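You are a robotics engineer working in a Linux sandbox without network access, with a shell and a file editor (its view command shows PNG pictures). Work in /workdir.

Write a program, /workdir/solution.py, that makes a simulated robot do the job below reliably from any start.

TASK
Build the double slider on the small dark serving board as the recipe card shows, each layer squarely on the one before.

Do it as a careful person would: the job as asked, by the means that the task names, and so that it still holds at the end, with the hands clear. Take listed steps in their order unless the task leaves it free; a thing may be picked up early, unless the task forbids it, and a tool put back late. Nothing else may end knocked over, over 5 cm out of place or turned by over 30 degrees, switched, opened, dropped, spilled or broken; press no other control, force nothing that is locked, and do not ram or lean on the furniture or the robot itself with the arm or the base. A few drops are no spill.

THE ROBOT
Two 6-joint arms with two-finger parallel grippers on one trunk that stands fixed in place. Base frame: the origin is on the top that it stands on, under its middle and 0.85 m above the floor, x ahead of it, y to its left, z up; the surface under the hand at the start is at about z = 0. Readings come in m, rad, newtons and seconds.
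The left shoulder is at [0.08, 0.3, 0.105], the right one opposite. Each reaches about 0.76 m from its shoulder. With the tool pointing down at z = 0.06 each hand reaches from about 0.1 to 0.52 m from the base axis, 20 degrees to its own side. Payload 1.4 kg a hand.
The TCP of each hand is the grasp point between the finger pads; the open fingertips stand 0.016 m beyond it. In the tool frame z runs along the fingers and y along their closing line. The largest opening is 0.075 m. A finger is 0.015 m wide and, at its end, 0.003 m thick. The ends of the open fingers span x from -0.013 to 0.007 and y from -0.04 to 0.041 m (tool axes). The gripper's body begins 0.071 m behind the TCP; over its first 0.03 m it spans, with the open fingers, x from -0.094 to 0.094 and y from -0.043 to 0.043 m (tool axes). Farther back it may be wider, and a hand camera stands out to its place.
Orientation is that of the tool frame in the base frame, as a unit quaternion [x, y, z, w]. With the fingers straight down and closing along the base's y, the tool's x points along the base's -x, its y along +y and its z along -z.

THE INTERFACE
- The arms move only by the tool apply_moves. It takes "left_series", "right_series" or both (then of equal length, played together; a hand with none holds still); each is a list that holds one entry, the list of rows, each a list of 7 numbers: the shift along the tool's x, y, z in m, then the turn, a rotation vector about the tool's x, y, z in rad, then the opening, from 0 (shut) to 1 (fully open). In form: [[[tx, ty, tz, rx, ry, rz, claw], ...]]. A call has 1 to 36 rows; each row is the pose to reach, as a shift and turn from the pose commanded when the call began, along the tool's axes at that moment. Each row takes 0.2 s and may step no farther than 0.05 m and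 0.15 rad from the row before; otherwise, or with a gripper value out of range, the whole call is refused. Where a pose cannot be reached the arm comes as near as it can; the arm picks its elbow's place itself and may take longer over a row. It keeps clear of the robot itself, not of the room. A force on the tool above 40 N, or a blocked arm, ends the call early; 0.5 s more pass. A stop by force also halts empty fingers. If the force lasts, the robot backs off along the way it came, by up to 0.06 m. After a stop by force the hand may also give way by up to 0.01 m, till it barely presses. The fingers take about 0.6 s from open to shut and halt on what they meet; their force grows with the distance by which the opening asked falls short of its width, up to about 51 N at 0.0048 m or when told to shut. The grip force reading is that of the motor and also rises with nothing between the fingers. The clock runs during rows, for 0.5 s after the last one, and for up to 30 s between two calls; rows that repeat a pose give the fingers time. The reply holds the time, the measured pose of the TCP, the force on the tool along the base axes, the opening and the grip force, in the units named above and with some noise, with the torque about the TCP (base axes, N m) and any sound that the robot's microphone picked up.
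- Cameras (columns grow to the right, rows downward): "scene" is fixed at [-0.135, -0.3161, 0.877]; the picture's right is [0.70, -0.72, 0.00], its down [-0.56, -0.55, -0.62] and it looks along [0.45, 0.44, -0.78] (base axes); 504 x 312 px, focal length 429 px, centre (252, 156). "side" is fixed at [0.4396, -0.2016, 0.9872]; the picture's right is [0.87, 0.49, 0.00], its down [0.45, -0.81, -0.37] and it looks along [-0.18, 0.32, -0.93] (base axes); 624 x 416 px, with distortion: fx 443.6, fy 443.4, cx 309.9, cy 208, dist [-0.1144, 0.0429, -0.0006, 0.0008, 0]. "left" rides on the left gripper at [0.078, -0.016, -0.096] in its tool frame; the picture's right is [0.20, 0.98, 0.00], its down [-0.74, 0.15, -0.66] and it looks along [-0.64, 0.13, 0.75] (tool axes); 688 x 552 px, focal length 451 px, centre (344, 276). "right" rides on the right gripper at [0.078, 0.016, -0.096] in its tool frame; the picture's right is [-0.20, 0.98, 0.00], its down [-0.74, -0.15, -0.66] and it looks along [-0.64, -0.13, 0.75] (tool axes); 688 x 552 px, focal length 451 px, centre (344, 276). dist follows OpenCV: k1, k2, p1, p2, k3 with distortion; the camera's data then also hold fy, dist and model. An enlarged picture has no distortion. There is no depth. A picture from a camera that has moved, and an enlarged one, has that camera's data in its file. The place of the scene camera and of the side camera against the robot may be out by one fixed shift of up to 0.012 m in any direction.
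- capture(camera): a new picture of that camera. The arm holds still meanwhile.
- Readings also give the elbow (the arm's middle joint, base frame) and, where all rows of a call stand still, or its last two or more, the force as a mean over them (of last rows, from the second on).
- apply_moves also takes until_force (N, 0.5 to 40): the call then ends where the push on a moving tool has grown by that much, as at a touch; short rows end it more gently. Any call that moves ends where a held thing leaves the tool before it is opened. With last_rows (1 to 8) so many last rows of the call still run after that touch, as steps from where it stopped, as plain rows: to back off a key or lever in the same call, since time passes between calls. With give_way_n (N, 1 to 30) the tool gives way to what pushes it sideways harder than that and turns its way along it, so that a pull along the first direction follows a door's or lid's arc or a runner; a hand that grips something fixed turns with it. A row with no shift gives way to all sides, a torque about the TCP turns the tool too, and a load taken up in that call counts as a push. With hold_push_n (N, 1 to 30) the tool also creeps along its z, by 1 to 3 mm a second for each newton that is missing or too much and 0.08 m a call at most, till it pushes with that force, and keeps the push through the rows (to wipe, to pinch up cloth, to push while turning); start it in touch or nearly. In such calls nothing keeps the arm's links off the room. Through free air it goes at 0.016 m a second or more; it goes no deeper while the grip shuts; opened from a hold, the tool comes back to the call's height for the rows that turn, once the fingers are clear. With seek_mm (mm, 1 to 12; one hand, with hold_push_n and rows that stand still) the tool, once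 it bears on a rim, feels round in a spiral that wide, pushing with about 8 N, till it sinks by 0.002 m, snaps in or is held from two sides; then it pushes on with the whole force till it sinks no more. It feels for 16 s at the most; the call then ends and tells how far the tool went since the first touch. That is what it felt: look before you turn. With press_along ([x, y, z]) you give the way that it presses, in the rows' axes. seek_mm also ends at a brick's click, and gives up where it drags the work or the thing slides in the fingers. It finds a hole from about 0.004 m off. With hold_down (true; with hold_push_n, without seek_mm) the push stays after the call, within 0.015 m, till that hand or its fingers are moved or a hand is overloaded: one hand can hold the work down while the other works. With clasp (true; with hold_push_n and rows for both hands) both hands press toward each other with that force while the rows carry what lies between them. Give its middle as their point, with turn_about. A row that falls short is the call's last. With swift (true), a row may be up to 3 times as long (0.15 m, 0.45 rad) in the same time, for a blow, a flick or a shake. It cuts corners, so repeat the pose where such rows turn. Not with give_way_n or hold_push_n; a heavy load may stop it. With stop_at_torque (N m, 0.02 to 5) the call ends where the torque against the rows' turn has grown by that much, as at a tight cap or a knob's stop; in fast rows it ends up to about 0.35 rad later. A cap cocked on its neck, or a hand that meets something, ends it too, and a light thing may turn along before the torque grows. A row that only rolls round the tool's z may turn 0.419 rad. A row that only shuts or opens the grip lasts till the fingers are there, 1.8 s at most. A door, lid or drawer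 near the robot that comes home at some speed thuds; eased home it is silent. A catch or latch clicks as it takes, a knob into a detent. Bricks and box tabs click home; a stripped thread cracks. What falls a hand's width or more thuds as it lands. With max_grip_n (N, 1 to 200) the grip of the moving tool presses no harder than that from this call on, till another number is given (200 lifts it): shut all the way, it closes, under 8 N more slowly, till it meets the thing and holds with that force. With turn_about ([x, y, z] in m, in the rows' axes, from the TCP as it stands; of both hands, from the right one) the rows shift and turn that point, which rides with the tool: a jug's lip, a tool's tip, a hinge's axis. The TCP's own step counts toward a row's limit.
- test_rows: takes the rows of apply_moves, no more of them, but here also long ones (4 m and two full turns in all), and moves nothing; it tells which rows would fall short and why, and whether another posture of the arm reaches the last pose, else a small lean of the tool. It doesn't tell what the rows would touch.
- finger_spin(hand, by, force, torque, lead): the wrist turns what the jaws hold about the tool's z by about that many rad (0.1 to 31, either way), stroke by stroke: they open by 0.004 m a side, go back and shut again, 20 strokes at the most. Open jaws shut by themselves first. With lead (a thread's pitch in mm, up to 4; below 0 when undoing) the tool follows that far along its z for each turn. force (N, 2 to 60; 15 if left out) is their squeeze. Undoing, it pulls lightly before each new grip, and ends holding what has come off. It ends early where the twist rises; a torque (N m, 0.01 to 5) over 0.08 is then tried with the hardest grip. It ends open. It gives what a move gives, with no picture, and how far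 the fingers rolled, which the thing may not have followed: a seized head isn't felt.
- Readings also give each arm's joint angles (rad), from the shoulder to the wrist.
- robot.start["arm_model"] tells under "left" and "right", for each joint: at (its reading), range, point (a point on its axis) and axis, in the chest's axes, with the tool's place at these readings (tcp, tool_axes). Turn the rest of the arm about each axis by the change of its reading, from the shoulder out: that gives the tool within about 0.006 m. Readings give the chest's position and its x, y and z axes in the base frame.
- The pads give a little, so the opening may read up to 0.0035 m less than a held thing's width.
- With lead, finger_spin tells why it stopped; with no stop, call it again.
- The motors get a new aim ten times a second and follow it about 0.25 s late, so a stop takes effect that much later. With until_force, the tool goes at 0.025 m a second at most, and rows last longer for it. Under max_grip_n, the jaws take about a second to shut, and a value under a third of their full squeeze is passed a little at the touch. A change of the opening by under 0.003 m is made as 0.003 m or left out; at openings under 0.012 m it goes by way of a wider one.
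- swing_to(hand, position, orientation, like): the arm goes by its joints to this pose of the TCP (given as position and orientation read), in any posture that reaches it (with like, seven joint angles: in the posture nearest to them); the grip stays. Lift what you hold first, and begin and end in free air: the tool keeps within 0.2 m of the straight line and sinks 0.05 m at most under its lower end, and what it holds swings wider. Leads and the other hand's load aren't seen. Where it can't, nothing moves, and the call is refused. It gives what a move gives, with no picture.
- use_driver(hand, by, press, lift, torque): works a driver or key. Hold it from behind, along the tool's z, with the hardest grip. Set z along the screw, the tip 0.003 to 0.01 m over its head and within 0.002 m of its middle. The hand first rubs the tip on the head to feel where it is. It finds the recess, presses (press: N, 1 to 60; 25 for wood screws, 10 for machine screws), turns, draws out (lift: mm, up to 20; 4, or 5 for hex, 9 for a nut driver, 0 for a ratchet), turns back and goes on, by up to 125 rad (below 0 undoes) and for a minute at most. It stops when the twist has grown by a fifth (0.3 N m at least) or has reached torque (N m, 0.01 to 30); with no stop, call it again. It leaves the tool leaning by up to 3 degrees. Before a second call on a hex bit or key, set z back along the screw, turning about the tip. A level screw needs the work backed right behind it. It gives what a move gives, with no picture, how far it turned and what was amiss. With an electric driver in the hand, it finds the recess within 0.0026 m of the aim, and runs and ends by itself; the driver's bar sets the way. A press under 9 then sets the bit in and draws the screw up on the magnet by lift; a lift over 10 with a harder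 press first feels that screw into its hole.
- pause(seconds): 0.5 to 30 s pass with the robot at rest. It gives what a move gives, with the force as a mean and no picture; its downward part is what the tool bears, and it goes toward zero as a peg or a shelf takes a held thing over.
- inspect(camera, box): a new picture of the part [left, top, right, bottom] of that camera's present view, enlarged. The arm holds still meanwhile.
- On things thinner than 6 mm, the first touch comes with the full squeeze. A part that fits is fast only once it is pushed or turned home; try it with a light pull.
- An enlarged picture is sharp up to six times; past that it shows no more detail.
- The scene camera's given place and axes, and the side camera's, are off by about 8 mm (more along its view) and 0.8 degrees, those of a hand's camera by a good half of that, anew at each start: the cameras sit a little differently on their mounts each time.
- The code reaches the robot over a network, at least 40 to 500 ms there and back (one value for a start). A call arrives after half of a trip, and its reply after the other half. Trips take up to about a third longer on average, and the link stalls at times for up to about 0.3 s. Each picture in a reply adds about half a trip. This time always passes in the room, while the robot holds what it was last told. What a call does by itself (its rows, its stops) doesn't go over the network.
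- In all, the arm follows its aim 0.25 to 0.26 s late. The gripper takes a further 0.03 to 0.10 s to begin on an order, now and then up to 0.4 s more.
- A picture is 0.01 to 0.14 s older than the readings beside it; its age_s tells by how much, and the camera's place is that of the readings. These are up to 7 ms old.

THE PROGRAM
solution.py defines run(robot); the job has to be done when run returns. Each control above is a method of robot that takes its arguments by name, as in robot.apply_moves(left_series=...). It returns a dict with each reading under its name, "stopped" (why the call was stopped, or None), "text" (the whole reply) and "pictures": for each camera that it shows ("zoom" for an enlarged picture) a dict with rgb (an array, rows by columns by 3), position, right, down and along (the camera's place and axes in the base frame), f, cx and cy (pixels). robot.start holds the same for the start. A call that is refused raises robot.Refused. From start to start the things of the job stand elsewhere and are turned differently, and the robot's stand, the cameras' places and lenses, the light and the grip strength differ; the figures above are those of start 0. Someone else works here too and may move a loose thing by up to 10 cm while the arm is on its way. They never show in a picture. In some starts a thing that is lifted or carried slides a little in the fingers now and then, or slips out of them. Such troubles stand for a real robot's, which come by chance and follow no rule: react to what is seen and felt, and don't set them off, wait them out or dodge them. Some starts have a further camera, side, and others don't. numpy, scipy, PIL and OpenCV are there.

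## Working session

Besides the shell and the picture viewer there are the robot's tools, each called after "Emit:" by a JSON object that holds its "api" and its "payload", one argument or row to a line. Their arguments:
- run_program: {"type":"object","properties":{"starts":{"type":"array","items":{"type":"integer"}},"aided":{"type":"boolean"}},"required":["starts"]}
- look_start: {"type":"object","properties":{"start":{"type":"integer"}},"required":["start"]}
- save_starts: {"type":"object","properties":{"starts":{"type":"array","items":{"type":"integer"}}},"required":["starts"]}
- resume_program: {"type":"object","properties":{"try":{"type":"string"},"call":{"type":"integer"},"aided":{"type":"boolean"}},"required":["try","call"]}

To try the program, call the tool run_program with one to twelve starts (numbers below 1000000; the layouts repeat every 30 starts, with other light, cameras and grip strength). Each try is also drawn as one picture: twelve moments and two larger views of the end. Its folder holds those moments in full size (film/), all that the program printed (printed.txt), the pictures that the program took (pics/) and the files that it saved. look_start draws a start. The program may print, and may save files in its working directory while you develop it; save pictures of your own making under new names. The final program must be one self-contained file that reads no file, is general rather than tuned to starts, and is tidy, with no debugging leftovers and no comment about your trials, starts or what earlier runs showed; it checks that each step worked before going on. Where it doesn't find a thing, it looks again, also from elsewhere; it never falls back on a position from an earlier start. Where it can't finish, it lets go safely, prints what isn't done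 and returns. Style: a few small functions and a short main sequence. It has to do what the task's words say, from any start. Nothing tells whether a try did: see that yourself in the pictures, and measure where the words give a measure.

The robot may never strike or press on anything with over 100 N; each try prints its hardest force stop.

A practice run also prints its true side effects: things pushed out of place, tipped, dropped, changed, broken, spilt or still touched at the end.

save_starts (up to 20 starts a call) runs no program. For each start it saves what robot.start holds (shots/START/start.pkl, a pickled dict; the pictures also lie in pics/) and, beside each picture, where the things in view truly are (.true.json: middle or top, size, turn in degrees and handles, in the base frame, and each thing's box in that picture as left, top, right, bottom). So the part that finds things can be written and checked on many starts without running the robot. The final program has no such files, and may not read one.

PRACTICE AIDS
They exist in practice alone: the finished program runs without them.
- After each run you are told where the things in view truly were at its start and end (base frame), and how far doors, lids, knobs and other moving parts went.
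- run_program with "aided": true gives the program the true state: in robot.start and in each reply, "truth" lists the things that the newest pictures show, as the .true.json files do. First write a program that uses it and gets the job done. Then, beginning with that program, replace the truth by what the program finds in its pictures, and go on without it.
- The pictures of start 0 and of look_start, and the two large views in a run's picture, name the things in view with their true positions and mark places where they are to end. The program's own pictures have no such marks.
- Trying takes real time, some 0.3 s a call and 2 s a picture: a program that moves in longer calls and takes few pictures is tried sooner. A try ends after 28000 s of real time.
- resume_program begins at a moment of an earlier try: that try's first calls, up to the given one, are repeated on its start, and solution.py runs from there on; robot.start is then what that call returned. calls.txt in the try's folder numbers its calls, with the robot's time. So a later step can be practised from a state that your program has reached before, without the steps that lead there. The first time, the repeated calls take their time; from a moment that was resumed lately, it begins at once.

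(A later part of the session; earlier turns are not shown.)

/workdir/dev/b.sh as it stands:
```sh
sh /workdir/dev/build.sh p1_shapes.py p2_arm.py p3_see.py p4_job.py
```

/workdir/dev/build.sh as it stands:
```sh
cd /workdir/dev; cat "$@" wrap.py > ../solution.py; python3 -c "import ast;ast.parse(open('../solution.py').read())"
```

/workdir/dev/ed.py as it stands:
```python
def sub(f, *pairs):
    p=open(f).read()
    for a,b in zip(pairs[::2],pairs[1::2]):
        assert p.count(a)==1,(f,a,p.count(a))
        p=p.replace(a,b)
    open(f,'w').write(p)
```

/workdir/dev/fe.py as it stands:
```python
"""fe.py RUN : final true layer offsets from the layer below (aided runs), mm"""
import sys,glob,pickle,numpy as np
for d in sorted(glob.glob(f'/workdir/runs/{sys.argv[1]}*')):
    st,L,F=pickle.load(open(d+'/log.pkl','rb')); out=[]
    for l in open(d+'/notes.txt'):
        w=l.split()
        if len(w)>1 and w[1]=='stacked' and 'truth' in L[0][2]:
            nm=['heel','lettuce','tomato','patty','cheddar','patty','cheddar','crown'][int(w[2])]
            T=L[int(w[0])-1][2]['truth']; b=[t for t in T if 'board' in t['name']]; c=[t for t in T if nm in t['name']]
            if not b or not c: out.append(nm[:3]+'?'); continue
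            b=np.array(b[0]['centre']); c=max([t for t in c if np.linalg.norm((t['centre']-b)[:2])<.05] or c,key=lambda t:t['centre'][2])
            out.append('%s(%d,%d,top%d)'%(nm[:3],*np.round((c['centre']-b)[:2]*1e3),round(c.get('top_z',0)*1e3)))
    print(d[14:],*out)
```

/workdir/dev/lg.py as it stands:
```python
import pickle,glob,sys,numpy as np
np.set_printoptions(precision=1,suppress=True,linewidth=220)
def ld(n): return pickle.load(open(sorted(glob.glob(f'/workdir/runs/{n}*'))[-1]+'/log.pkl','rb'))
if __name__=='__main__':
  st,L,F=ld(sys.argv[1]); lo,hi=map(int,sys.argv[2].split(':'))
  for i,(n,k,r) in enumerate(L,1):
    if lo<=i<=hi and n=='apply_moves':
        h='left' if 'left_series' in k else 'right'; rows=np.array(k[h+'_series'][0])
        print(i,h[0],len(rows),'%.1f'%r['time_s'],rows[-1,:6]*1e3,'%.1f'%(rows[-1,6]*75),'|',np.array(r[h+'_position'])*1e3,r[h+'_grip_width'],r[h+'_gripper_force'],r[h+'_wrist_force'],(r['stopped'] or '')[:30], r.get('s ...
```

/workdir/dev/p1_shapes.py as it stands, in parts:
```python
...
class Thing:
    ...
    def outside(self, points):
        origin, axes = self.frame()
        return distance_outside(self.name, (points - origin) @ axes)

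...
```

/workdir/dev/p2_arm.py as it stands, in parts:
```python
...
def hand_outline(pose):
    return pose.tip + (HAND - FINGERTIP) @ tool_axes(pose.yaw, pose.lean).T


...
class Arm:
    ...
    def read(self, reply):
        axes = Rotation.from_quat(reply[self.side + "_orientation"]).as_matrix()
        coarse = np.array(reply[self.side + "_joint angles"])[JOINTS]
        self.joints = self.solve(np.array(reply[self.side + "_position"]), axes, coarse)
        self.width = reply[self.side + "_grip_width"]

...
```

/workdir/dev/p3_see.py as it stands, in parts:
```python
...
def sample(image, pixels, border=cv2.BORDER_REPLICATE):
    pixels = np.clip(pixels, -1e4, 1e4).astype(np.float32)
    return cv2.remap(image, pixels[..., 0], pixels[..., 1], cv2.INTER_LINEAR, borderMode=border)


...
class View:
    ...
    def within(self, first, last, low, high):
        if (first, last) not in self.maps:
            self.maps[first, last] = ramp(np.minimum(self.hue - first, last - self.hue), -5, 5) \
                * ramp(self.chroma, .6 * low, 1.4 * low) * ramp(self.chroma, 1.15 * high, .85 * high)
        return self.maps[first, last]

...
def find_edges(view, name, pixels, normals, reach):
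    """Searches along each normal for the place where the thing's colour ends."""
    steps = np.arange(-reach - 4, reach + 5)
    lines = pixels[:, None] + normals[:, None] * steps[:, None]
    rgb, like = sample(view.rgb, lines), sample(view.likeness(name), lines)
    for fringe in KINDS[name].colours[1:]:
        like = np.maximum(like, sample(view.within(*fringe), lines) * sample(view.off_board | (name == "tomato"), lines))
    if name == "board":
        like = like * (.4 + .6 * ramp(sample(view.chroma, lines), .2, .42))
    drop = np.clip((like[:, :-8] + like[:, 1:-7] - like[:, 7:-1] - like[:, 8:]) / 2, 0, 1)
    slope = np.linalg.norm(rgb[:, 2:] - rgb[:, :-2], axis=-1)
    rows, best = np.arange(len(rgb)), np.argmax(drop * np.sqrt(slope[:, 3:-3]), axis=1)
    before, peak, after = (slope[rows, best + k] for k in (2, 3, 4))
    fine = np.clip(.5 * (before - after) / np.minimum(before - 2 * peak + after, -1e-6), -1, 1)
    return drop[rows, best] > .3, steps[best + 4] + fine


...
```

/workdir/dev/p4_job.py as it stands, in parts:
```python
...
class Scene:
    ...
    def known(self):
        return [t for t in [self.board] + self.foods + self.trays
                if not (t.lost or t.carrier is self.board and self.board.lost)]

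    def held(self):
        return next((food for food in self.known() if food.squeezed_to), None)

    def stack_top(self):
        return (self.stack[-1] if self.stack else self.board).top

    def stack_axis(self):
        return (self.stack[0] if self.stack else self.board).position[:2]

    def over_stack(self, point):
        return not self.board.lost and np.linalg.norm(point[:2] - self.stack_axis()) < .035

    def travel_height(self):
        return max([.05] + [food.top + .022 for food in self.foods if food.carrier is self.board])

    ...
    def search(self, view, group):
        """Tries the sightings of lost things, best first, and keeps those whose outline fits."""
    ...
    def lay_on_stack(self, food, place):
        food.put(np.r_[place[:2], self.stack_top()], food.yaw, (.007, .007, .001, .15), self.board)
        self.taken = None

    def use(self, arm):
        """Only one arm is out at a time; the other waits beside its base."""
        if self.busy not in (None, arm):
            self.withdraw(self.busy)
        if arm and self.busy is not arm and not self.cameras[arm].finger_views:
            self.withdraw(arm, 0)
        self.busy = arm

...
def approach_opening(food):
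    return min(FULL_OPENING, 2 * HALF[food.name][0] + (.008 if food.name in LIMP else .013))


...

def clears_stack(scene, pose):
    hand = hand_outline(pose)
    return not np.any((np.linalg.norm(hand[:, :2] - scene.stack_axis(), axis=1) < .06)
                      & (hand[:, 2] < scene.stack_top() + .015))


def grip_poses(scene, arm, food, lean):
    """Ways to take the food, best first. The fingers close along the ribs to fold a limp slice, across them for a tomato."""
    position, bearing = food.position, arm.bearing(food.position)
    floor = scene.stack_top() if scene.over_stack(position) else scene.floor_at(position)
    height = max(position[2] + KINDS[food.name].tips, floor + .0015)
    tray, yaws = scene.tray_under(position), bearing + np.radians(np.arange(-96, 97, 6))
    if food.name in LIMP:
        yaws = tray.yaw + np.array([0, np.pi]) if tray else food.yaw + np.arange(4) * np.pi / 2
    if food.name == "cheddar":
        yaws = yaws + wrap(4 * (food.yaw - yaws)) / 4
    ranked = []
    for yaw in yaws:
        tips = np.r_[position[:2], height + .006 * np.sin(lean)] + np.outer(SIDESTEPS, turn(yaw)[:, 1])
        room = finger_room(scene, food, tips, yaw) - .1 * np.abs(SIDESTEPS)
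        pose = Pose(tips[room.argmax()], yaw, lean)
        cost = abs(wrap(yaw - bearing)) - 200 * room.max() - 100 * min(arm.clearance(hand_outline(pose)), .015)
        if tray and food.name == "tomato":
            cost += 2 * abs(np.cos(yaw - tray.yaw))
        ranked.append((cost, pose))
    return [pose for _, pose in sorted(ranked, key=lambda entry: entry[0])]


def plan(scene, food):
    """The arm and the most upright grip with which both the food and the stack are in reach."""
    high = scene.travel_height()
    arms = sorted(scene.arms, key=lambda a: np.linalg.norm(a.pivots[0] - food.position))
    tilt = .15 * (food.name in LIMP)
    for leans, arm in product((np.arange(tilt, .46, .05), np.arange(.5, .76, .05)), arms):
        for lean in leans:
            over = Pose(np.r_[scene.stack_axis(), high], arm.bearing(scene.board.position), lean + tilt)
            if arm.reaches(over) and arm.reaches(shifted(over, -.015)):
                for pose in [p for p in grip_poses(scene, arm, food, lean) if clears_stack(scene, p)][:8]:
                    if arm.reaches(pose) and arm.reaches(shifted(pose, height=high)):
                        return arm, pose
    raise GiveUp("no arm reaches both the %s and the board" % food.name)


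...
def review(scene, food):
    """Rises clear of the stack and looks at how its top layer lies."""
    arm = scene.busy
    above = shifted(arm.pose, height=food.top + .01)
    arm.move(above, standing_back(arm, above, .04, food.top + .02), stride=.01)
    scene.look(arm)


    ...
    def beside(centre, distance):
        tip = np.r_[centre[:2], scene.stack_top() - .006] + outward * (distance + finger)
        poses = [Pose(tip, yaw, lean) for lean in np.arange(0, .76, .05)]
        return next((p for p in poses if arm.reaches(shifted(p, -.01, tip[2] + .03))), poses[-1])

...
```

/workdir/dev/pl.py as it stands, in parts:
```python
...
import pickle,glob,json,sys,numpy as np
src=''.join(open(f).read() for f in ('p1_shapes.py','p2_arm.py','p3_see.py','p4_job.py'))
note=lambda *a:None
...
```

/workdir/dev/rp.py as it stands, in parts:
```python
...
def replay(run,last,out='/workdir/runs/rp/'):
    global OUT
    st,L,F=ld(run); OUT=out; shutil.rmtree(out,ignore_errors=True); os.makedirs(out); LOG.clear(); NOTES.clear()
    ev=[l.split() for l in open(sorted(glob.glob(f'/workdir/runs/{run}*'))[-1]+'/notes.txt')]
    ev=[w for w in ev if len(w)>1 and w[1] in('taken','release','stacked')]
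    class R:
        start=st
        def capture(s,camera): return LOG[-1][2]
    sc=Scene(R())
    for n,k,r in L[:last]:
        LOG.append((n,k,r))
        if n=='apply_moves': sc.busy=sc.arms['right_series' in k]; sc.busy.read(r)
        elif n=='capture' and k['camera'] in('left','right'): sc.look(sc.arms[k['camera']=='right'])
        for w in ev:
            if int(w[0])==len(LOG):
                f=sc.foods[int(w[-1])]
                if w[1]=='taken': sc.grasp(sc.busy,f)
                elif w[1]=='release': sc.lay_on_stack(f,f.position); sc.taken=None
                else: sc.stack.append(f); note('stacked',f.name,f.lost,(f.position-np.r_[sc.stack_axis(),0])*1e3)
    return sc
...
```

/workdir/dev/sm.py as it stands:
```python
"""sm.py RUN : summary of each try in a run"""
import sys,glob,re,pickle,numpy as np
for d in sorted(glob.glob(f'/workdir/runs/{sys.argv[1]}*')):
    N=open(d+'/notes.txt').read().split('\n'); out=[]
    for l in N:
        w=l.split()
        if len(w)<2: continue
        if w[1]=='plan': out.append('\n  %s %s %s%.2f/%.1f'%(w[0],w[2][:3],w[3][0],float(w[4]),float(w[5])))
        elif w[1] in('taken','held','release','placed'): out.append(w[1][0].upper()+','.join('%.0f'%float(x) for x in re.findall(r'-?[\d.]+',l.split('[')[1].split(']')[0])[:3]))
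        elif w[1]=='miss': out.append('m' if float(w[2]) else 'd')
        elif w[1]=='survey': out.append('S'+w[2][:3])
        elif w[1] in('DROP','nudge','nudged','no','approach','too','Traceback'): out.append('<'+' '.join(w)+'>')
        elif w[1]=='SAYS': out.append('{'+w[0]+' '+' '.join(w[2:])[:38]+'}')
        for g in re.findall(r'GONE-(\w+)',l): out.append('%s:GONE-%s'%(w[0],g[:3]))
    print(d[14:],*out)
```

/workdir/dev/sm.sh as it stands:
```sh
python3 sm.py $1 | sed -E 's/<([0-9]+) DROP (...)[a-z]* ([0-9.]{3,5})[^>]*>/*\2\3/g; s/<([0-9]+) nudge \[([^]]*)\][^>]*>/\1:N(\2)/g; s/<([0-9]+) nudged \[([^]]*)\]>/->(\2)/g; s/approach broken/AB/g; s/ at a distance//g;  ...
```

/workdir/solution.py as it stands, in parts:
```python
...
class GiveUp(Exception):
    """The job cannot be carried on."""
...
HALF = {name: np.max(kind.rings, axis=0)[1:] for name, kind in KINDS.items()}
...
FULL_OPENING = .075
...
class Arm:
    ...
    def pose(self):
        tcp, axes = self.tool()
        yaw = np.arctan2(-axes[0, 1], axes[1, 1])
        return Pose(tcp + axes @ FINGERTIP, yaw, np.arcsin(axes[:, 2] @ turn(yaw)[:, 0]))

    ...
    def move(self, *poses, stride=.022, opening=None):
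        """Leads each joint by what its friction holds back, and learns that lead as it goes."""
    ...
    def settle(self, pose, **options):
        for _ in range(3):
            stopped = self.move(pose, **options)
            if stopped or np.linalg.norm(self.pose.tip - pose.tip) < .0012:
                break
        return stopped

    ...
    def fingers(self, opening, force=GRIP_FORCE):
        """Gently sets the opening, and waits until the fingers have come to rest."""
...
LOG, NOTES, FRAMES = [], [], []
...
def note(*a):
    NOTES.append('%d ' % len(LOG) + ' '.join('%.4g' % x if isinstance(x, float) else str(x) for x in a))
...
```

Emit:
{"api": "run_program", "payload": {
  "starts": [4,8,10,13],
  "aided": true
}}

```text
start 4: the program ran to its end; ended at 591 s after 347 calls; force stops 0; side effects: none; picture: runs/034_start4/film.png
truly, at the start (base frame, m): slider heel middle [0.287, -0.218, 0.012]; lettuce leaf middle [0.319, 0.177, 0.013], its own corners [[0.296, 0.204, 0.013], [0.293, 0.154, 0.013], [0.34, 0.151, 0.013], [0.344, 0.199, 0.013]], 100% lying open; tomato slice middle [0.229, 0.184, 0.017]; slider patty middle [0.286, -0.298, 0.011]; slider patty middle [0.377, -0.297, 0.01]; cheddar slice middle [0.223, 0.104, 0.013], its own corners [[0.199, 0.132, 0.013], [0.195, 0.079, 0.013], [0.248, 0.075, 0.013], [0.252, 0.128, 0.013]], 100% lying open; cheddar slice middle [0.313, 0.097, 0.013], its own corners [[0.287, 0.124, 0.013], [0.286, 0.071, 0.013], [0.34, 0.07, 0.013], [0.34, 0.124, 0.013]], 100% lying open; slider crown middle [0.377, -0.221, 0.015]; serving board middle [0.303, -0.07, 0.01], turned -90.0 degrees; bun tray middle [0.331, -0.258, 0.006], turned -92.0 degrees; garnish tray middle [0.271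, 0.14, 0.006], turned -94.0 degrees; recipe card middle [0.572, -0.108, 0.133], turned -82.0 degrees
truly, at the end (base frame, m): slider heel middle [0.303, -0.07, 0.027]; lettuce leaf middle [0.3, -0.07, 0.036], its own corners [[0.266, -0.063, 0.035], [0.294, -0.104, 0.035], [0.333, -0.076, 0.036], [0.306, -0.036, 0.036]], 100% lying open; tomato slice middle [0.304, -0.071, 0.041]; slider patty middle [0.305, -0.072, 0.053]; slider patty middle [0.306, -0.069, 0.067]; cheddar slice middle [0.304, -0.073, 0.075], its own corners [[0.267, -0.066, 0.074], [0.297, -0.11, 0.074], [0.341, -0.08, 0.075], [0.311, -0.036, 0.075]], 100% lying open; cheddar slice middle [0.298, -0.068, 0.06], its own corners [[0.261, -0.063, 0.058], [0.292, -0.105, 0.06], [0.335, -0.073, 0.06], [0.303, -0.031, 0.058]], 100% lying open; slider crown middle [0.304, -0.072, 0.087]; serving board middle [0.303, -0.07, 0.01], turned -90.0 degrees; bun tray middle [0.331, -0.258, 0.006], turned -92.0 degrees; garnish tray middle [0.275, 0.14, 0.006], turned -94.0 degrees; recipe card middle [0.572, -0.108, 0.133], turned -82.0 degrees

start 8: the program ran to its end; ended at 622 s after 350 calls; force stops 0; side effects: none; picture: runs/034_start8/film.png
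truly, at the start (base frame, m): slider heel middle [0.268, -0.206, 0.012]; lettuce leaf middle [0.279, 0.188, 0.013], its own corners [[0.253, 0.213, 0.013], [0.256, 0.162, 0.013], [0.304, 0.166, 0.013], [0.301, 0.214, 0.013]], 100% lying open; tomato slice middle [0.189, 0.184, 0.017]; slider patty middle [0.264, -0.286, 0.011]; slider patty middle [0.356, -0.288, 0.01]; cheddar slice middle [0.193, 0.104, 0.013], its own corners [[0.166, 0.129, 0.013], [0.168, 0.076, 0.013], [0.221, 0.079, 0.013], [0.219, 0.132, 0.013]], 100% lying open; cheddar slice middle [0.283, 0.109, 0.013], its own corners [[0.254, 0.132, 0.013], [0.26, 0.079, 0.013], [0.313, 0.085, 0.013], [0.307, 0.139, 0.013]], 100% lying open; slider crown middle [0.358, -0.212, 0.015]; serving board middle [0.338, -0.054, 0.01], turned -3.0 degrees; bun tray middle [0.311, -0.248, 0.006], turned -93.0 degrees; garnish tray middle [0.236, 0.146, 0.006], turned -87.0 degrees; recipe card middle [0.574, 0.014, 0.133], turned -104.0 degrees
truly, at the end (base frame, m): slider heel middle [0.336, -0.053, 0.027]; lettuce leaf middle [0.337, -0.053, 0.036], its own corners [[0.302, -0.047, 0.036], [0.332, -0.087, 0.035], [0.37, -0.058, 0.035], [0.341, -0.019, 0.036]], 100% lying open; tomato slice middle [0.336, -0.056, 0.041]; slider patty middle [0.337, -0.059, 0.052]; slider patty middle [0.337, -0.054, 0.067]; cheddar slice middle [0.337, -0.06, 0.075], its own corners [[0.299, -0.059, 0.075], [0.336, -0.097, 0.071], [0.374, -0.061, 0.074], [0.337, -0.022, 0.075]], 100% lying open; cheddar slice middle [0.338, -0.055, 0.06], its own corners [[0.3, -0.051, 0.06], [0.334, -0.092, 0.059], [0.375, -0.058, 0.059], [0.341, -0.017, 0.058]], 100% lying open; slider crown middle [0.338, -0.055, 0.087]; serving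 board middle [0.338, -0.054, 0.01], turned -3.0 degrees; bun tray middle [0.311, -0.248, 0.006], turned -93.0 degrees; garnish tray middle [0.239, 0.146, 0.006], turned -87.0 degrees; recipe card middle [0.574, 0.014, 0.133], turned -104.0 degrees

start 10: the program ran to its end; ended at 680 s after 350 calls; force stops 0; side effects: none; picture: runs/034_start10/film.png
truly, at the start (base frame, m): slider heel middle [0.216, -0.166, 0.012]; lettuce leaf middle [0.314, 0.224, 0.013], its own corners [[0.29, 0.25, 0.013], [0.289, 0.2, 0.013], [0.337, 0.2, 0.013], [0.338, 0.248, 0.013]], 100% lying open; tomato slice middle [0.224, 0.227, 0.017]; slider patty middle [0.215, -0.246, 0.011]; slider patty middle [0.307, -0.244, 0.01]; cheddar slice middle [0.222, 0.147, 0.013], its own corners [[0.196, 0.174, 0.013], [0.195, 0.121, 0.013], [0.248, 0.119, 0.013], [0.249, 0.173, 0.013]], 100% lying open; cheddar slice middle [0.312, 0.144, 0.013], its own corners [[0.284, 0.17, 0.013], [0.287, 0.117, 0.013], [0.34, 0.119, 0.013], [0.337, 0.172, 0.013]], 100% lying open; slider crown middle [0.307, -0.168, 0.015]; serving board middle [0.287, -0.019, 0.01], turned 16.0 degrees; bun tray middle [0.26, -0.206, 0.006], turned -91.0 degrees; garnish tray middle [0.268, 0.186, 0.006], turned -92.0 degrees; recipe card middle [0.496, -0.018, 0.133], turned -86.0 degrees
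truly, at the end (base frame, m): slider heel middle [0.288, -0.02, 0.027]; lettuce leaf middle [0.292, -0.018, 0.036], its own corners [[0.257, -0.016, 0.037], [0.29, -0.053, 0.035], [0.325, -0.021, 0.035], [0.293, 0.016, 0.037]], 100% lying open; tomato slice middle [0.293, -0.027, 0.041]; slider patty middle [0.288, -0.023, 0.052]; slider patty middle [0.29, -0.015, 0.067]; cheddar slice middle [0.289, -0.019, 0.075], its own corners [[0.252, -0.016, 0.075], [0.285, -0.057, 0.073], [0.327, -0.023, 0.074], [0.293, 0.018, 0.075]], 100% lying open; cheddar slice middle [0.289, -0.021, 0.06], its own corners [[0.252, -0.017, 0.06], [0.285, -0.058, 0.059], [0.327, -0.024, 0.059], [0.293, 0.017, 0.059]], 100% lying open; slider crown middle [0.288, -0.02, 0.087]; serving board middle [0.287, -0.019, 0.01], turned 16.0 degrees; bun tray middle [0.26, -0.206, 0.006], turned -91.0 degrees; garnish tray middle [0.271, 0.185, 0.006], turned -91.0 degrees; recipe card middle [0.496, -0.018, 0.133], turned -86.0 degrees

start 13: the program ran to its end; ended at 574 s after 345 calls; force stops 0; side effects: none; picture: runs/034_start13/film.png
truly, at the start (base frame, m): slider heel middle [0.374, -0.342, 0.012]; lettuce leaf middle [0.153, -0.038, 0.013], its own corners [[0.118, -0.041, 0.013], [0.158, -0.072, 0.013], [0.187, -0.034, 0.013], [0.148, -0.004, 0.013]], 100% lying open; tomato slice middle [0.098, -0.109, 0.017]; slider patty middle [0.433, -0.397, 0.011]; slider patty middle [0.493, -0.328, 0.01]; cheddar slice middle [0.161, -0.158, 0.013], its own corners [[0.124, -0.162, 0.013], [0.165, -0.195, 0.013], [0.198, -0.153, 0.013], [0.156, -0.12, 0.013]], 100% lying open; cheddar slice middle [0.216, -0.087, 0.013], its own corners [[0.179, -0.094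, 0.013], [0.223, -0.123, 0.013], [0.253, -0.08, 0.013], [0.209, -0.05, 0.013]], 100% lying open; slider crown middle [0.437, -0.277, 0.015]; serving board middle [0.299, -0.224, 0.01], turned -45.0 degrees; bun tray middle [0.433, -0.336, 0.006], turned -44.0 degrees; recipe card middle [0.482, -0.041, 0.133], turned -37.0 degrees; garnish tray middle [0.157, -0.098, 0.006], turned -38.0 degrees
truly, at the end (base frame, m): slider heel middle [0.299, -0.223, 0.027]; lettuce leaf middle [0.3, -0.223, 0.036], its own corners [[0.316, -0.191, 0.035], [0.269, -0.207, 0.036], [0.284, -0.252, 0.036], [0.331, -0.237, 0.035]], 100% lying open; tomato slice middle [0.297, -0.223, 0.041]; slider patty middle [0.301, -0.22, 0.052]; slider patty middle [0.296, -0.223, 0.067]; cheddar slice middle [0.301, -0.223, 0.075], its own corners [[0.321, -0.191, 0.073], [0.269, -0.204, 0.075], [0.282, -0.256, 0.075], [0.334, -0.242, 0.073]], 100% lying open; cheddar slice middle [0.299, -0.216, 0.059], its own corners [[0.284, -0.25, 0.06], [0.333, -0.232, 0.059], [0.315, -0.182, 0.058], [0.264, -0.201, 0.057]], 100% lying open; slider crown middle [0.299, -0.222, 0.087]; serving board middle [0.299, -0.224, 0.01], turned -45.0 degrees; bun tray middle [0.433, -0.336, 0.006], turned -44.0 degrees; recipe card middle [0.482, -0.041, 0.133], turned -37.0 degrees; garnish tray middle [0.158, -0.097, 0.006], turned -38.0 degrees
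```

```bash
cd /workdir/dev; sh sm.sh 034; python3 fe.py 034
```

```text
034_start10 Shee Sboa *shv5.001 
  9 hee r0.00/0.8 12:GONE-cro 12:GONE-hee 12:GONE-pat 12:GONE-pat 12:GONE-tra <12 AB> 
  12 hee r0.00/0.0 m d T1,0,-3 H-1,-0,-3 *shv1.001 24:GONE-boa <24 AB> m m d R-1,0,-2 P0,-0,20 Slet *shv5.001 
  44 let l0.15/-1.0 47:GONE-tom 47:GONE-che 47:GONE-let 47:GONE-tra <47 AB> Stra 49:GONE-che 
  49 let l0.15/-1.3 m m m d T0,0,0 H0,0,-0 *shv1.001 70:GONE-boa <70 AB> Sboa m d R0,0,0 P4,1,35 *shv4.001 
  83 tom l0.00/0.8 87:GONE-tom 87:GONE-che 87:GONE-tra <87 AB> 
  87 tom l0.00/0.3 90:GONE-che m d T1,0,-0 H1,0,0 *mis0.001 m m d R5,2,-2 P14,-6,37 
  114 tom r0.00/0.0 m d T1,-0,-0 H-0,-0,-0 m d R-0,-0,-0 P-1,-2,38 *shv4.001 
  138 pat r0.00/0.3 141:GONE-pat 141:GONE-pat <141 AB> *shv3.001 
  141 pat r0.00/0.0 144:GONE-cro 144:GONE-pat 144:GONE-tra <144 AB> Stra 
  146 pat r0.00/0.7 m d T1,-0,-2 H-2,0,-3 *mis0.001 m m d R-2,1,-1 P16,-4,46 
  176 pat r0.00/0.0 m d T2,0,-2 H-1,0,-3 m m d R-0,0,-2 P-0,-1,46 *shv2.001 
  203 che l0.15/-0.6 207:GONE-che <207 AB> *shv3.001 
  207 che l0.15/-1.1 210:GONE-che 210:GONE-che 210:GONE-tra <210 AB> 
  210 che l0.15/-1.0 m m d T-0,-0,-0 H-0,-0,-0 m m d R-0,-0,0 P2,-2,59 
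  243 pat r0.00/-0.0 m d T1,-0,-2 H-0,0,-2 *mis0.001 m d R-1,0,-1 P-4,-12,61 
  268 pat r0.00/0.0 m d T0,0,-1 H-3,0,-1 m m d R-2,0,1 P2,2,61 
  294 che l0.15/-0.9 m d T0,0,0 H0,-0,0 *shv1.001 313:GONE-boa <313 AB> m d R0,-0,0 P2,-1,74 
  324 cro r0.00/0.2 m m d T1,-0,-2 H-0,0,-1 m d R1,-0,0 P3,0,76
034_start13 Shee Sboa 
  9 hee r0.00/0.0 m d T1,0,-2 H-1,0,-3 m d R-1,0,-2 P-0,0,20 Slet *shv1.001 
  33 let r0.15/1.2 36:GONE-let <36 AB> 
  36 let r0.15/1.2 m d T-0,-0,-0 H-0,-0,-0 m m d R-0,0,0 P1,3,34 *shv4.001 
  68 tom r0.00/-0.3 71:GONE-tom 71:GONE-che 71:GONE-che 71:GONE-tra <71 AB> 
  71 tom r0.00/-0.4 m d T1,0,-1 H1,0,-1 *mis0.001 m d R4,0,-2 P-6,5,37 
  93 tom r0.00/0.0 m d T2,-0,-1 H0,0,-1 m d R3,-0,-2 P-1,-1,37 *shv1.001 
  118 pat r0.15/0.9 122:GONE-pat <122 AB> 
  122 pat r0.00/0.0 m d T-1,-0,-3 H-3,-0,-3 *mis0.001 m d R-4,-0,-1 P0,-9,46 
  147 pat r0.00/0.0 m m d T-1,-0,-3 H-2,-0,-3 m d R-3,0,-1 P-1,3,45 
  173 che r0.15/-1.6 m d T0,-0,0 H0,-0,0 *shv1.001 191:GONE-boa <191 AB> m m d R0,0,0 P-0,3,58 *shv3.001 
  202 pat r0.10/0.0 205:GONE-pat 205:GONE-tra <205 AB> Stra 
  207 pat r0.15/0.0 m d T1,0,-3 H-3,0,-3 *mis0.001 225:GONE-cro m d d R-1,0,-3 P-3,12,60 
  235 pat r0.00/0.0 m m d T1,0,-0 H-0,0,-0 m m d R-3,0,2 P0,-3,60 
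  263 che r0.15/1.5 m m m d T0,-0,0 H0,-0,-0 *shv1.001 289:GONE-boa <289 AB> m d R0,-0,0 P4,5,72 298:N( 6.5 -0.4) m m d ->(1.8 1.8) *shv1.001 
  315 cro r0.05/0.0 318:GONE-cro <318 AB> 
  318 cro r0.05/0.0 m m d T-0,-0,-2 H-1,-0,-2 m d R-0,-0,-1 P2,3,74
034_start4 Shee 
  5 hee r0.00/0.2 m m d T-1,-0,-4 H-4,-0,-4 *shv1.001 20:GONE-boa <20 AB> Sboa Sboa m d R-4,-1,-3 P-0,-1,20 Slet *shv1.001 
  45 let l0.15/-1.2 48:GONE-let <48 AB> Slet 
  50 let l0.15/-1.2 m m d T-0,-0,-0 H-0,0,0 m d R-0,0,0 P-2,-1,35 
  79 tom l0.10/0.5 m m d T1,-0,-1 H1,-0,-1 *mis0.001 m d R1,-0,0 P-8,3,38 
  109 tom r0.00/0.0 m d T0,-0,-2 H-1,-0,-2 m d R2,-1,-3 P1,-1,38 *shv1.001 
  134 pat r0.00/0.2 137:GONE-pat <137 AB> 
  137 pat r0.00/-0.0 m d T-2,0,-3 H-2,-0,-2 m d R-3,-0,-1 P1,-2,46 *shv3.001 
  160 che l0.15/-0.3 164:GONE-che 164:GONE-che 164:GONE-tra <164 AB> 
  164 che l0.15/-0.9 m m d T-1,-0,0 H-1,-0,0 m d R-1,0,0 P3,-3,59 *shv1.001 
  196 pat r0.00/0.0 200:GONE-pat <200 AB> 
  200 pat r0.00/-0.0 m m d T0,0,-2 H-3,-0,-2 *mis0.001 m m m d d R-4,0,1 P-7,-1,61 
  236 pat r0.00/0.0 m d T0,-0,-1 H-2,-0,-1 m m m m d R-2,-0,1 P4,-1,61 *shv1.001 
  267 che l0.15/-0.6 271:GONE-che <271 AB> 
  271 che l0.15/-0.7 m m d T-0,0,-0 H-0,-0,0 m m d d R-0,0,-0 P2,-3,74 *shv2.001 
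  311 cro r0.00/0.3 315:GONE-cro 315:GONE-tra <315 AB> 
  315 cro r0.00/0.3 m m d T-2,-0,-4 H-3,0,-4 m m d R-3,-0,-2 P2,-0,76
034_start8 Shee Sboa *shv5.001 
  9 hee r0.00/0.0 12:GONE-cro 12:GONE-hee 12:GONE-pat 12:GONE-tra <12 AB> 
  12 hee r0.00/0.1 15:GONE-pat m d T2,-0,-3 H-0,-0,-3 m d R-1,-0,-2 P-2,-1,20 Slet 
  37 let l0.15/-1.0 m m d T1,-0,0 H1,-0,-0 m d R1,-0,-0 P0,-2,36 *shv4.001 
  68 tom l0.10/1.0 71:GONE-tom 71:GONE-che 71:GONE-tra <71 AB> 
  71 tom l0.10/0.7 74:GONE-che m d T-1,-0,-2 H-1,0,-2 *mis0.001 m m m m d d m d d R5,2,-6 P8,1,37 
  123 tom r0.00/0.0 m d T0,0,-2 H-0,-0,-2 m d R-0,-0,-1 P-2,-2,38 *shv4.001 
  148 pat r0.00/-0.9 152:GONE-cro 152:GONE-pat 152:GONE-tra <152 AB> 
  152 pat r0.00/0.6 155:GONE-pat m d T-1,0,-3 H-4,0,-4 *mis0.001 m d R-4,-0,-2 P-11,9,47 
  175 pat r0.00/0.0 m d T1,0,-0 H-2,0,-1 m d R-1,-0,-0 P-2,-2,47 *shv3.001 
  199 che l0.15/-0.6 203:GONE-che 203:GONE-che <203 AB> 
  203 che l0.15/-0.8 m m d T1,-0,0 H1,-0,0 m m d d R1,-0,0 P-1,-1,59 *shv1.001 
  243 pat r0.00/0.0 248:GONE-pat <248 AB> 
  248 pat r0.00/-0.0 m d T-0,0,-2 H-3,0,-2 *shv1.001 261:GONE-boa <261 AB> m d R-3,0,-0 P-2,-2,61 *shv1.001 
  272 che l0.15/-0.8 276:GONE-che 276:GONE-tra <276 AB> 
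  276 che l0.15/-0.5 m m d {left} T-0,-0,0 H-0,-0,-0 *shv1.001 299:GONE-boa <299 AB> m m d R-0,0,0 P-2,-6,74 
  315 cro r0.05/0.4 m m d T0,-0,-1 H-0,-0,-1 *shv1.001 337:GONE-boa <337 AB> Sboa m d R-1,0,2 P1,1,76
034_start10 hee(1,0,top36) let(3,3,top40) tom(-1,-2,top46) pat(1,-4,top59) che(2,-2,top62) pat(3,4,top74) che(2,-1,top77) cro(1,-1,top103)
034_start13 hee(-1,1,top36) let(1,1,top40) tom(-2,0,top46) pat(1,3,top59) che(1,2,top62) pat(-4,1,top74) che(1,1,top76) cro(0,2,top103)
034_start4 hee(0,0,top36) let(-3,0,top40) tom(2,-1,top46) pat(2,-2,top59) che(1,-2,top62) pat(3,1,top74) che(1,-3,top76) cro(1,-2,top103)
034_start8 hee(-2,0,top36) let(0,0,top41) tom(-2,-2,top46) pat(-1,-4,top59) che(0,0,top62) pat(-1,0,top74) che(-1,-6,top77) cro(0,-1,top103)
```

```bash
cd /workdir/dev; cat > st.py <<'E'
"""st.py RUN lo:hi : true offsets of the stack's layers whenever one changes"""
import sys
from lg import *
st,L,F=ld(sys.argv[1]); lo,hi=map(int,sys.argv[2].split(':')); last=None
N={}
for l in open(sorted(glob.glob(f'/workdir/runs/{sys.argv[1]}*'))[-1]+'/notes.txt'):
    w=l.split()
    if len(w)>1 and w[1] in('taken','release','held','arrived','placed'): N[int(w[0])]=' '.join(w[1:])[:40]
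for i in range(lo,hi+1):
    T=L[i-1][2].get('truth') or []; b=[t for t in T if 'board' in t['name']]
    if b: B=np.array(b[0]['centre'])
    s=' '.join('%s(%d,%d,%d)'%(t['name'].replace('slider ','')[:3],*np.round((t['centre']-B*[1,1,0])*1e3)) for t in sorted(T,key=lambda t:t['centre'][2]) if np.linalg.norm((t['centre']-B)[:2])<.04 and 'board' not in t['name'])
    if s!=last or i in N: print(i,L[i-1][0][:3],s,N.get(i,''))
    last=s
E
python3 st.py 034_start10 170:203; python3 st.py 034_start13 230:263; python3 st.py 034_start4 232:250
```

```text
170 app hee(1,0,27) let(5,1,36) tom(0,-2,41) pat(15,-3,53) 
171 app hee(1,0,27) let(5,1,36) tom(0,-2,42) pat(17,-1,53) 
173 cap hee(1,0,27) let(5,1,36) tom(0,-2,42) pat(17,-1,53) release [-2.4 0.7 -1.2 -8.6] 0.0492 3
174 app hee(1,0,27) let(5,1,36) tom(0,-2,42) pat(17,-2,52) 
176 cap hee(1,0,27) let(5,1,36) tom(0,-2,42) pat(17,-2,52) placed [ 15.5 -3.6 45.6 617. ]
183 app hee(1,-1,27) let(5,1,36) tom(0,-3,41) pat(17,-2,52) 
184 cap hee(1,-1,27) let(5,1,36) tom(0,-3,41) pat(17,-2,52) arrived [-0.7 -1.2 -0.4]
185 app hee(1,-1,27) let(6,0,36) tom(7,-8,41) pat(18,-2,52) taken [ 1.6 0. -2.1 -0. ] 0.0508 3
186 app hee(1,-1,27) let(5,1,36) tom(7,-8,42) pat(-1,-25,70) 
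187 cap hee(1,-1,27) let(5,1,36) tom(7,-8,42) pat(-1,-25,70) held [-1.1 0.1 -2.6 1.5] 0.0506
188 app hee(1,-1,27) let(5,1,36) tom(7,-8,42) 
190 app hee(1,-1,27) let(5,1,36) tom(7,-8,42) pat(6,-2,64) 
193 app hee(1,-1,27) let(5,1,36) tom(7,-8,42) pat(2,-4,61) 
194 app hee(1,-1,27) let(5,1,36) tom(7,-8,42) pat(2,-4,60) 
195 app hee(1,-1,27) let(5,1,36) tom(7,-8,42) pat(3,-1,63) 
197 app hee(1,-1,27) let(5,1,36) tom(7,-8,41) pat(2,-3,54) 
199 app hee(1,-1,27) let(5,1,36) tom(7,-8,41) pat(2,-3,53) 
200 cap hee(1,-1,27) let(5,1,36) tom(7,-8,41) pat(2,-3,53) release [-0.1 0.2 -1.5 15.4] 0.0506 3
201 app hee(1,-1,27) let(5,1,36) tom(6,-8,41) pat(1,-4,53) 
203 cap hee(1,-1,27) let(5,1,36) tom(6,-8,41) pat(1,-4,53) placed [ -0.1 -1.4 45.9 645.9]
230 app hee(-1,1,27) let(0,1,35) tom(-3,0,40) pat(0,3,51) che(0,2,58) pat(3,12,66) 
231 app hee(-1,1,27) let(0,1,35) tom(-3,0,40) pat(0,3,51) che(0,2,58) pat(3,11,66) 
232 cap hee(-1,1,27) let(0,1,35) tom(-3,0,40) pat(0,3,51) che(0,2,58) pat(3,11,66) release [ -0.7 0.4 -2.7 -15.3] 0.0493 5
233 app hee(-1,1,27) let(1,1,36) tom(-2,0,41) pat(1,4,52) che(2,3,60) pat(5,13,67) 
235 cap hee(-1,1,27) let(1,1,36) tom(-2,0,41) pat(1,4,52) che(2,3,60) pat(5,13,67) placed [ -2.6 12.1 59.9 1115.1]
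246 cap hee(-1,1,27) let(1,1,36) tom(-2,0,41) pat(1,4,52) che(2,3,60) pat(5,13,67) arrived [-0.8 0. -0.6]
247 app hee(-1,1,27) let(0,3,36) tom(-3,2,41) pat(0,7,52) che(-1,9,59) pat(5,13,67) taken [ 0.9 0. -0.4 -0. ] 0.0503 5
248 app hee(-1,1,27) let(1,2,36) tom(-2,1,41) pat(1,5,53) che(-1,8,60) pat(-22,3,91) 
249 cap hee(-1,1,27) let(1,2,36) tom(-2,1,41) pat(1,5,53) che(-1,8,60) pat(-22,3,91) held [-0.3 0.1 -0.3 -0.5] 0.0503
250 app hee(-1,1,27) let(1,2,36) tom(-2,1,41) pat(1,5,53) che(-1,8,60) 
252 app hee(-1,1,27) let(1,2,36) tom(-2,1,41) pat(1,5,53) che(-1,8,60) pat(-1,2,80) 
254 app hee(-1,1,27) let(1,2,36) tom(-2,1,41) pat(1,5,53) che(-1,8,60) pat(-2,2,79) 
257 app hee(-1,1,27) let(1,2,36) tom(-2,1,41) pat(1,5,53) che(-1,8,60) pat(-5,2,68) 
258 app hee(-1,1,27) let(1,2,36) tom(-2,1,41) pat(1,5,53) che(-1,8,59) pat(-5,2,68) 
259 app hee(0,1,27) let(1,2,36) tom(-2,1,41) pat(2,5,53) che(0,9,59) pat(-3,2,68) 
260 cap hee(0,1,27) let(1,2,36) tom(-2,1,41) pat(2,5,53) che(0,9,59) pat(-3,2,68) release [-2.7 0.4 1.8 -7.2] 0.0503 5
261 app hee(-1,1,27) let(1,1,36) tom(-2,1,41) pat(1,5,53) che(-1,8,59) pat(-4,1,68) 
263 cap hee(-1,1,27) let(1,1,36) tom(-2,1,41) pat(1,5,53) che(-1,8,59) pat(-4,1,68) placed [ 0.1 -2.7 60.1 1116.5]
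232 app hee(0,0,27) let(-2,0,36) tom(2,0,41) pat(2,-2,53) che(2,-2,60) pat(-6,2,68) 
233 cap hee(0,0,27) let(-2,0,36) tom(2,0,41) pat(2,-2,53) che(2,-2,60) pat(-6,2,68) release [-3.6 0. 1.1 13.4] 0.0493 5
234 app hee(0,0,27) let(-3,0,36) tom(2,-1,41) pat(2,-2,53) che(1,-3,60) pat(-7,1,67) 
236 cap hee(0,0,27) let(-3,0,36) tom(2,-1,41) pat(2,-2,53) che(1,-3,60) pat(-7,1,67) placed [ -7.3 -0.6 61.2 764.6]
247 cap hee(0,0,27) let(-3,0,36) tom(2,-1,41) pat(2,-2,53) che(1,-3,60) pat(-7,1,67) arrived [ 0.4 -0.9 -1.1]
248 app hee(-1,0,27) let(-4,1,35) tom(0,0,41) pat(0,-1,52) che(-5,2,59) pat(-6,0,67) taken [ 0.5 -0. -1.3 0. ] 0.0506 5
249 app hee(0,0,27) let(-3,0,36) tom(1,0,41) pat(1,-2,53) che(-6,2,60) pat(-27,-21,90) 
250 cap hee(0,0,27) let(-3,0,36) tom(1,0,41) pat(1,-2,53) che(-6,2,60) pat(-27,-21,90) held [-2.5 -0.1 -1. 0.4] 0.0506
```

```bash
cd /workdir/dev; python3 - <<'E'
from ed import sub
sub('p4_job.py',
'floor = scene.stack_top() if scene.over_stack(position) else','floor = scene.stack_top() + .003 if scene.over_stack(position) else',
'''def clears_stack(scene, pose):
    hand = hand_outline(pose)
    return not np.any((np.linalg.norm(hand[:, :2] - scene.stack_axis(), axis=1) < .06)
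                      & (hand[:, 2] < scene.stack_top() + .015))
''','''def hand_is_clear(scene, pose):
    """Whether the gripper's body stays above the table and above all that is near it."""
    hand = hand_outline(pose)
    return hand[:, 2].min() > .02 and not any(np.any((thing.outside(hand) < .03) & (hand[:, 2] < thing.top + .015))
                                              for thing in scene.known())
''','if clears_stack(scene, p)]','if hand_is_clear(scene, p)]',
'''    """Ways to take the food, best first. The fingers close along the ribs to fold a limp slice, across them for a tomato."""
''','''    """Ways to take the food, best first: a limp slice along the tray's ribs, a tomato across them."""
''')
E
cat > final.py <<'E'
import re,ast
src=''.join(open(f).read() for f in('p1_shapes.py','p2_arm.py','p3_see.py','p4_job.py'))
L=[l for l in src.split('\n') if not re.match(r'\s*(note\(|debug\(|first = dict)',l)]
src='\n'.join(L).rstrip()+'\n'
tree=ast.parse(src)
for i,l in enumerate(src.split('\n'),1):
    if len(l)>120: print('long',i,len(l),l.strip()[:70])
names=re.findall(r'[A-Za-z_]\w*',src)
for n in ast.walk(tree):
    nm=getattr(n,'name',None) if isinstance(n,(ast.FunctionDef,ast.ClassDef)) else n.id if isinstance(n,ast.Name) and isinstance(n.ctx,ast.Store) else n.attr if isinstance(n,ast.Attribute) and isinstance(n.ctx,ast.Store) else None
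    if nm and names.count(nm)<2: print('unused',nm)
for n in ast.walk(tree):
    if isinstance(n,ast.FunctionDef) and n.end_lineno-n.lineno>26: print('big',n.name,n.end_lineno-n.lineno)
assert not re.search(r'\b(note|debug|LOG|truth)\b',src)
open('/workdir/solution.py','w').write(src); print(len(L),'lines')
E
python3 final.py; OMP_NUM_THREADS=1 python3 pl.py "[(1,3),(-1,2),(-1,4),(1,5),(-1,6)]" | grep '!!!\|[lr]0\.[4-7]'; sed -n '/^def approach(/,$p' ../solution.py
```

```text
long 533 121 like = np.maximum(like, sample(view.within(*fringe), lines) * sample(v
1096 lines
(12, -1, 2) | let r0.15/1.4 r4 | che r0.60/1.2 r4
(13, 1, 3) | let r0.25/1.2 r4 | tom r0.45/0.5 r6 | che r0.15/1.5 r4 | che r0.15/1.5 r4
def approach(scene, arm, aim, needed, back, hover):
    """Closes in on the pose aim(), with a look after each move. False if something moved or is in the way."""
    def unchanged(goal, slack):
        support = scene.look(arm)
        return all(t in support and not t.lost for t in needed) \
            and np.linalg.norm(aim().tip - goal.tip) < slack and abs(wrap(aim().yaw - goal.yaw)) < .3

    goal = aim()
    scene.travel(arm, standing_back(arm, goal, back, max(scene.travel_height(), .06)))
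    if not unchanged(goal, .02):
        return False
    for rise, stride, tries, tolerance in ((hover, .012, 4, .0012), (0, .006, 2, .002)):
        for _ in range(tries):
            goal = aim()
            arm.settle(shifted(goal, height=goal.tip[2] + rise), stride=stride)
            if not unchanged(goal, .008):
                return False
            miss = (arm.pose.tip - aim().tip - [0, 0, rise]) @ turn(goal.yaw)
            if np.all(np.abs(miss) < [.0025, tolerance, .003 if rise else .002]):
                break
    return np.all(np.abs(miss) < [.005, .004, .003])


def pick(scene, food):
    """Takes the food up. Gives the lean of the grip, or None if the food is not in the hand."""
    arm, pose = plan(scene, food)
    scene.use(arm)
    arm.fingers(approach_opening(food))

    def aim():
        return min(grip_poses(scene, arm, food, pose.lean), key=lambda p: abs(wrap(p.yaw - pose.yaw)))

    if not approach(scene, arm, aim, [food], .035, food.top + .012 - pose.tip[2]):
        return None
    if food.name in LIMP and not arm.touch_down():
        return None
    now = arm.pose
    grip = max(KINDS[food.name].grip - .0035 * food.grips * (food.name in LIMP), .013)
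    arm.fingers(grip, FOLD_FORCE if food.name in LIMP else GRIP_FORCE)
    if arm.width > grip + .008:
        arm.fingers(approach_opening(food))
        return None
    scene.grasp(arm, food)
    above = shifted(now, height=max(scene.travel_height(), now.tip[2] + .025))
    arm.move(above, standing_back(arm, above, .03, above.tip[2]), stride=.008)
    scene.look(arm)
    return pose.lean if scene.held() else None


def place(scene, food, lean):
    """Lowers the held food to just above the stack's axis and lets go."""
    arm = scene.busy

    def aim():
        yaw, held = arm.bearing(scene.board.position), scene.offset_in_hand(food)
        tip = np.r_[scene.stack_axis(), scene.stack_top() + .002] - turn(yaw) @ held
        tip[2] = max(tip[2], scene.stack_top() + (.006 if food.name in LIMP else .002) + .006 * np.sin(lean))
        poses = [Pose(tip + [0, 0, .03 * more], yaw, lean + more) for more in np.arange(0, .36, .05)]
        return next((p for p in poses if arm.reaches(shifted(p, height=p.tip[2] + .012))), poses[-1])

    for _ in range(5):
        scene.locate(scene.board)
        if scene.held() and approach(scene, arm, aim, [food, scene.board], .055, .012):
            break
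        if not scene.held():
            return
    else:
        raise GiveUp("I cannot bring the %s over the board" % food.name)
    scene.lay_on_stack(food, food.position)
    arm.fingers(FULL_OPENING)
    review(scene, food)


def review(scene, food):
    """Rises clear of the stack and looks at how its top layer lies."""
    arm = scene.busy
    above = shifted(arm.pose, height=food.top + .01)
    arm.move(above, standing_back(arm, above, .04, food.top + .02), stride=.01)
    scene.look(arm)


def nudge(scene, food):
    """Pushes a slice by its edge toward the stack's axis, with the shut fingertips."""
    arm, offset = scene.busy, food.position[:2] - scene.stack_axis()
    outward, yaw = np.r_[offset / np.linalg.norm(offset), 0], arm.bearing(food.position)
    edge = np.max(SURFACE[food.name] @ food.frame()[1].T @ outward) - .001
    finger = np.abs(outward @ turn(yaw)) @ [.0065, .003, 0]

    def beside(centre, distance):
        tip = np.r_[centre[:2], scene.stack_top() - .006] + outward * (distance + finger)
        poses = [Pose(tip, yaw, lean) for lean in np.arange(0, .76, .05)]
        return next((p for p in poses if arm.reaches(shifted(p, -.01, tip[2] + .03))), poses[-1])

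    arm.fingers(0)
    if approach(scene, arm, lambda: beside(food.position, edge + .008), [food, scene.board], .04, .016):
        below = HALF[scene.stack[-1].name][0]
        arm.settle(beside(scene.stack_axis(), max(edge, below + .0025))._replace(lean=arm.pose.lean), stride=.003)
        arm.move(beside(scene.stack_axis(), edge + .008)._replace(lean=arm.pose.lean), stride=.004)
        scene.lay_on_stack(food, scene.stack_axis() + offset / 4)
        review(scene, food)


def put_back(scene):
    """If something may still be in the fingers, opens them just over the place where they took it."""
    arm, food, scene.taken = scene.busy, scene.taken, None
    if food and (food.lost or scene.held()):
        height = scene.taken_at.tip[2] + (.006 + HEIGHT[food.name] if food.lost else .003)
        scene.travel(arm, shifted(scene.taken_at, height=max(scene.travel_height(), height)))
        arm.move(shifted(scene.taken_at, height=height), stride=.008)
        arm.fingers(approach_opening(food))
        food.put(scene.taken_at.tip, food.yaw, [.01] * 4)
        food.lost = True


def add_layer(scene, name):
    spare = [food for food in scene.foods if food.name == name and food not in scene.stack]
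    slack = KINDS[name].slack
    for arm in scene.arms:
        arm.caution = 0
    for _ in range(12):
        food = scene.locate(*([f for f in spare if f.grips] or spare))
        scene.locate(scene.board)
        if food.lost:
            continue
        miss = np.linalg.norm(food.position[:2] - scene.stack_axis())
        if miss < slack:
            scene.stack.append(food)
            return
        slack += .0015 * (miss < .02)
        if name in LIMP and scene.over_stack(food.position):
            nudge(scene, food)
            continue
        scene.locate_tray(food)
        lean = None if food.lost else pick(scene, food)
        if lean is not None:
            place(scene, food, lean)
        put_back(scene)
    raise GiveUp("the %s will not sit squarely on the stack" % name)


def run(robot):
    scene = Scene(robot)
    try:
        for name in RECIPE:
            add_layer(scene, name)
    except (GiveUp, robot.Refused) as reason:
        print("Not done: %s. Still to be stacked: %s." % (reason, ", ".join(RECIPE[len(scene.stack):])))
    put_back(scene)
    scene.use(None)
```

```bash
cd /workdir/dev; python3 - <<'E'
from ed import sub
sub('p4_job.py',
'''def approach(scene, arm, aim, needed, back, hover):
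''','''def approach(scene, arm, aim, needed, back, hover, opening=None):
''',
'''max(scene.travel_height(), .06)))
    if not unchanged''','''max(scene.travel_height(), .06)))
    if opening is not None:
        arm.fingers(opening)
    if not unchanged''',
'''    scene.use(arm)
    arm.fingers(approach_opening(food))

''','''    scene.use(arm)

''',
'food.top + .012 - pose.tip[2]):','food.top + .012 - pose.tip[2], approach_opening(food)):',
'''    arm.fingers(0)
    if approach(scene, arm, lambda: beside(food.position, edge + .008), [food, scene.board], .04, .016):
        below = HALF[scene.stack[-1].name][0]
        arm.settle(beside(scene.stack_axis(), max(edge, below + .0025))._replace(lean=arm.pose.lean), stride=.003)
        arm.move(beside(scene.stack_axis(), edge + .008)._replace(lean=arm.pose.lean), stride=.004)
''','''    if approach(scene, arm, lambda: beside(food.position, edge + .008), [food, scene.board], .04, .016, opening=0):
        start, end = arm.pose, beside(scene.stack_axis(), max(edge, HALF[scene.stack[-1].name][0] + .0025))
        arm.settle(start._replace(tip=end.tip), stride=.003)
        arm.move(start._replace(tip=end.tip + .006 * outward), stride=.004)
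''',
'''        if scene.held() and approach(scene, arm, aim, [food, scene.board], .055, .012):
            break
        if not scene.held():
            return
    else:
        raise GiveUp("I cannot bring the %s over the board" % food.name)
    note("release", scene.belief.mean[food.slot] * 1e3, arm.width, scene.foods.index(food))
    scene.lay_on_stack(food, food.position)
    arm.fingers(FULL_OPENING)
    review(scene, food)
    note("placed", scene.belief.mean[food.slot] * 1e3)
''','''        if not scene.held():
            return
        if approach(scene, arm, aim, [food, scene.board], .055, .012):
            note("release", scene.belief.mean[food.slot] * 1e3, arm.width, scene.foods.index(food))
            scene.lay_on_stack(food, food.position)
            arm.fingers(FULL_OPENING)
            review(scene, food)
            note("placed", scene.belief.mean[food.slot] * 1e3)
            return
''',
'''def add_layer(scene, name):
''','''def add_layer(scene, name):
    """Works on one layer until it is seen to lie on the stack's axis."""
''')
sub('p3_see.py','''        like = np.maximum(like, sample(view.within(*fringe), lines) * sample(view.off_board | (name == "tomato"), lines))
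''','''        telling = sample(view.off_board | (name == "tomato"), lines)
        like = np.maximum(like, sample(view.within(*fringe), lines) * telling)
''')
E
python3 final.py; sh b.sh
```

```text
1096 lines
```

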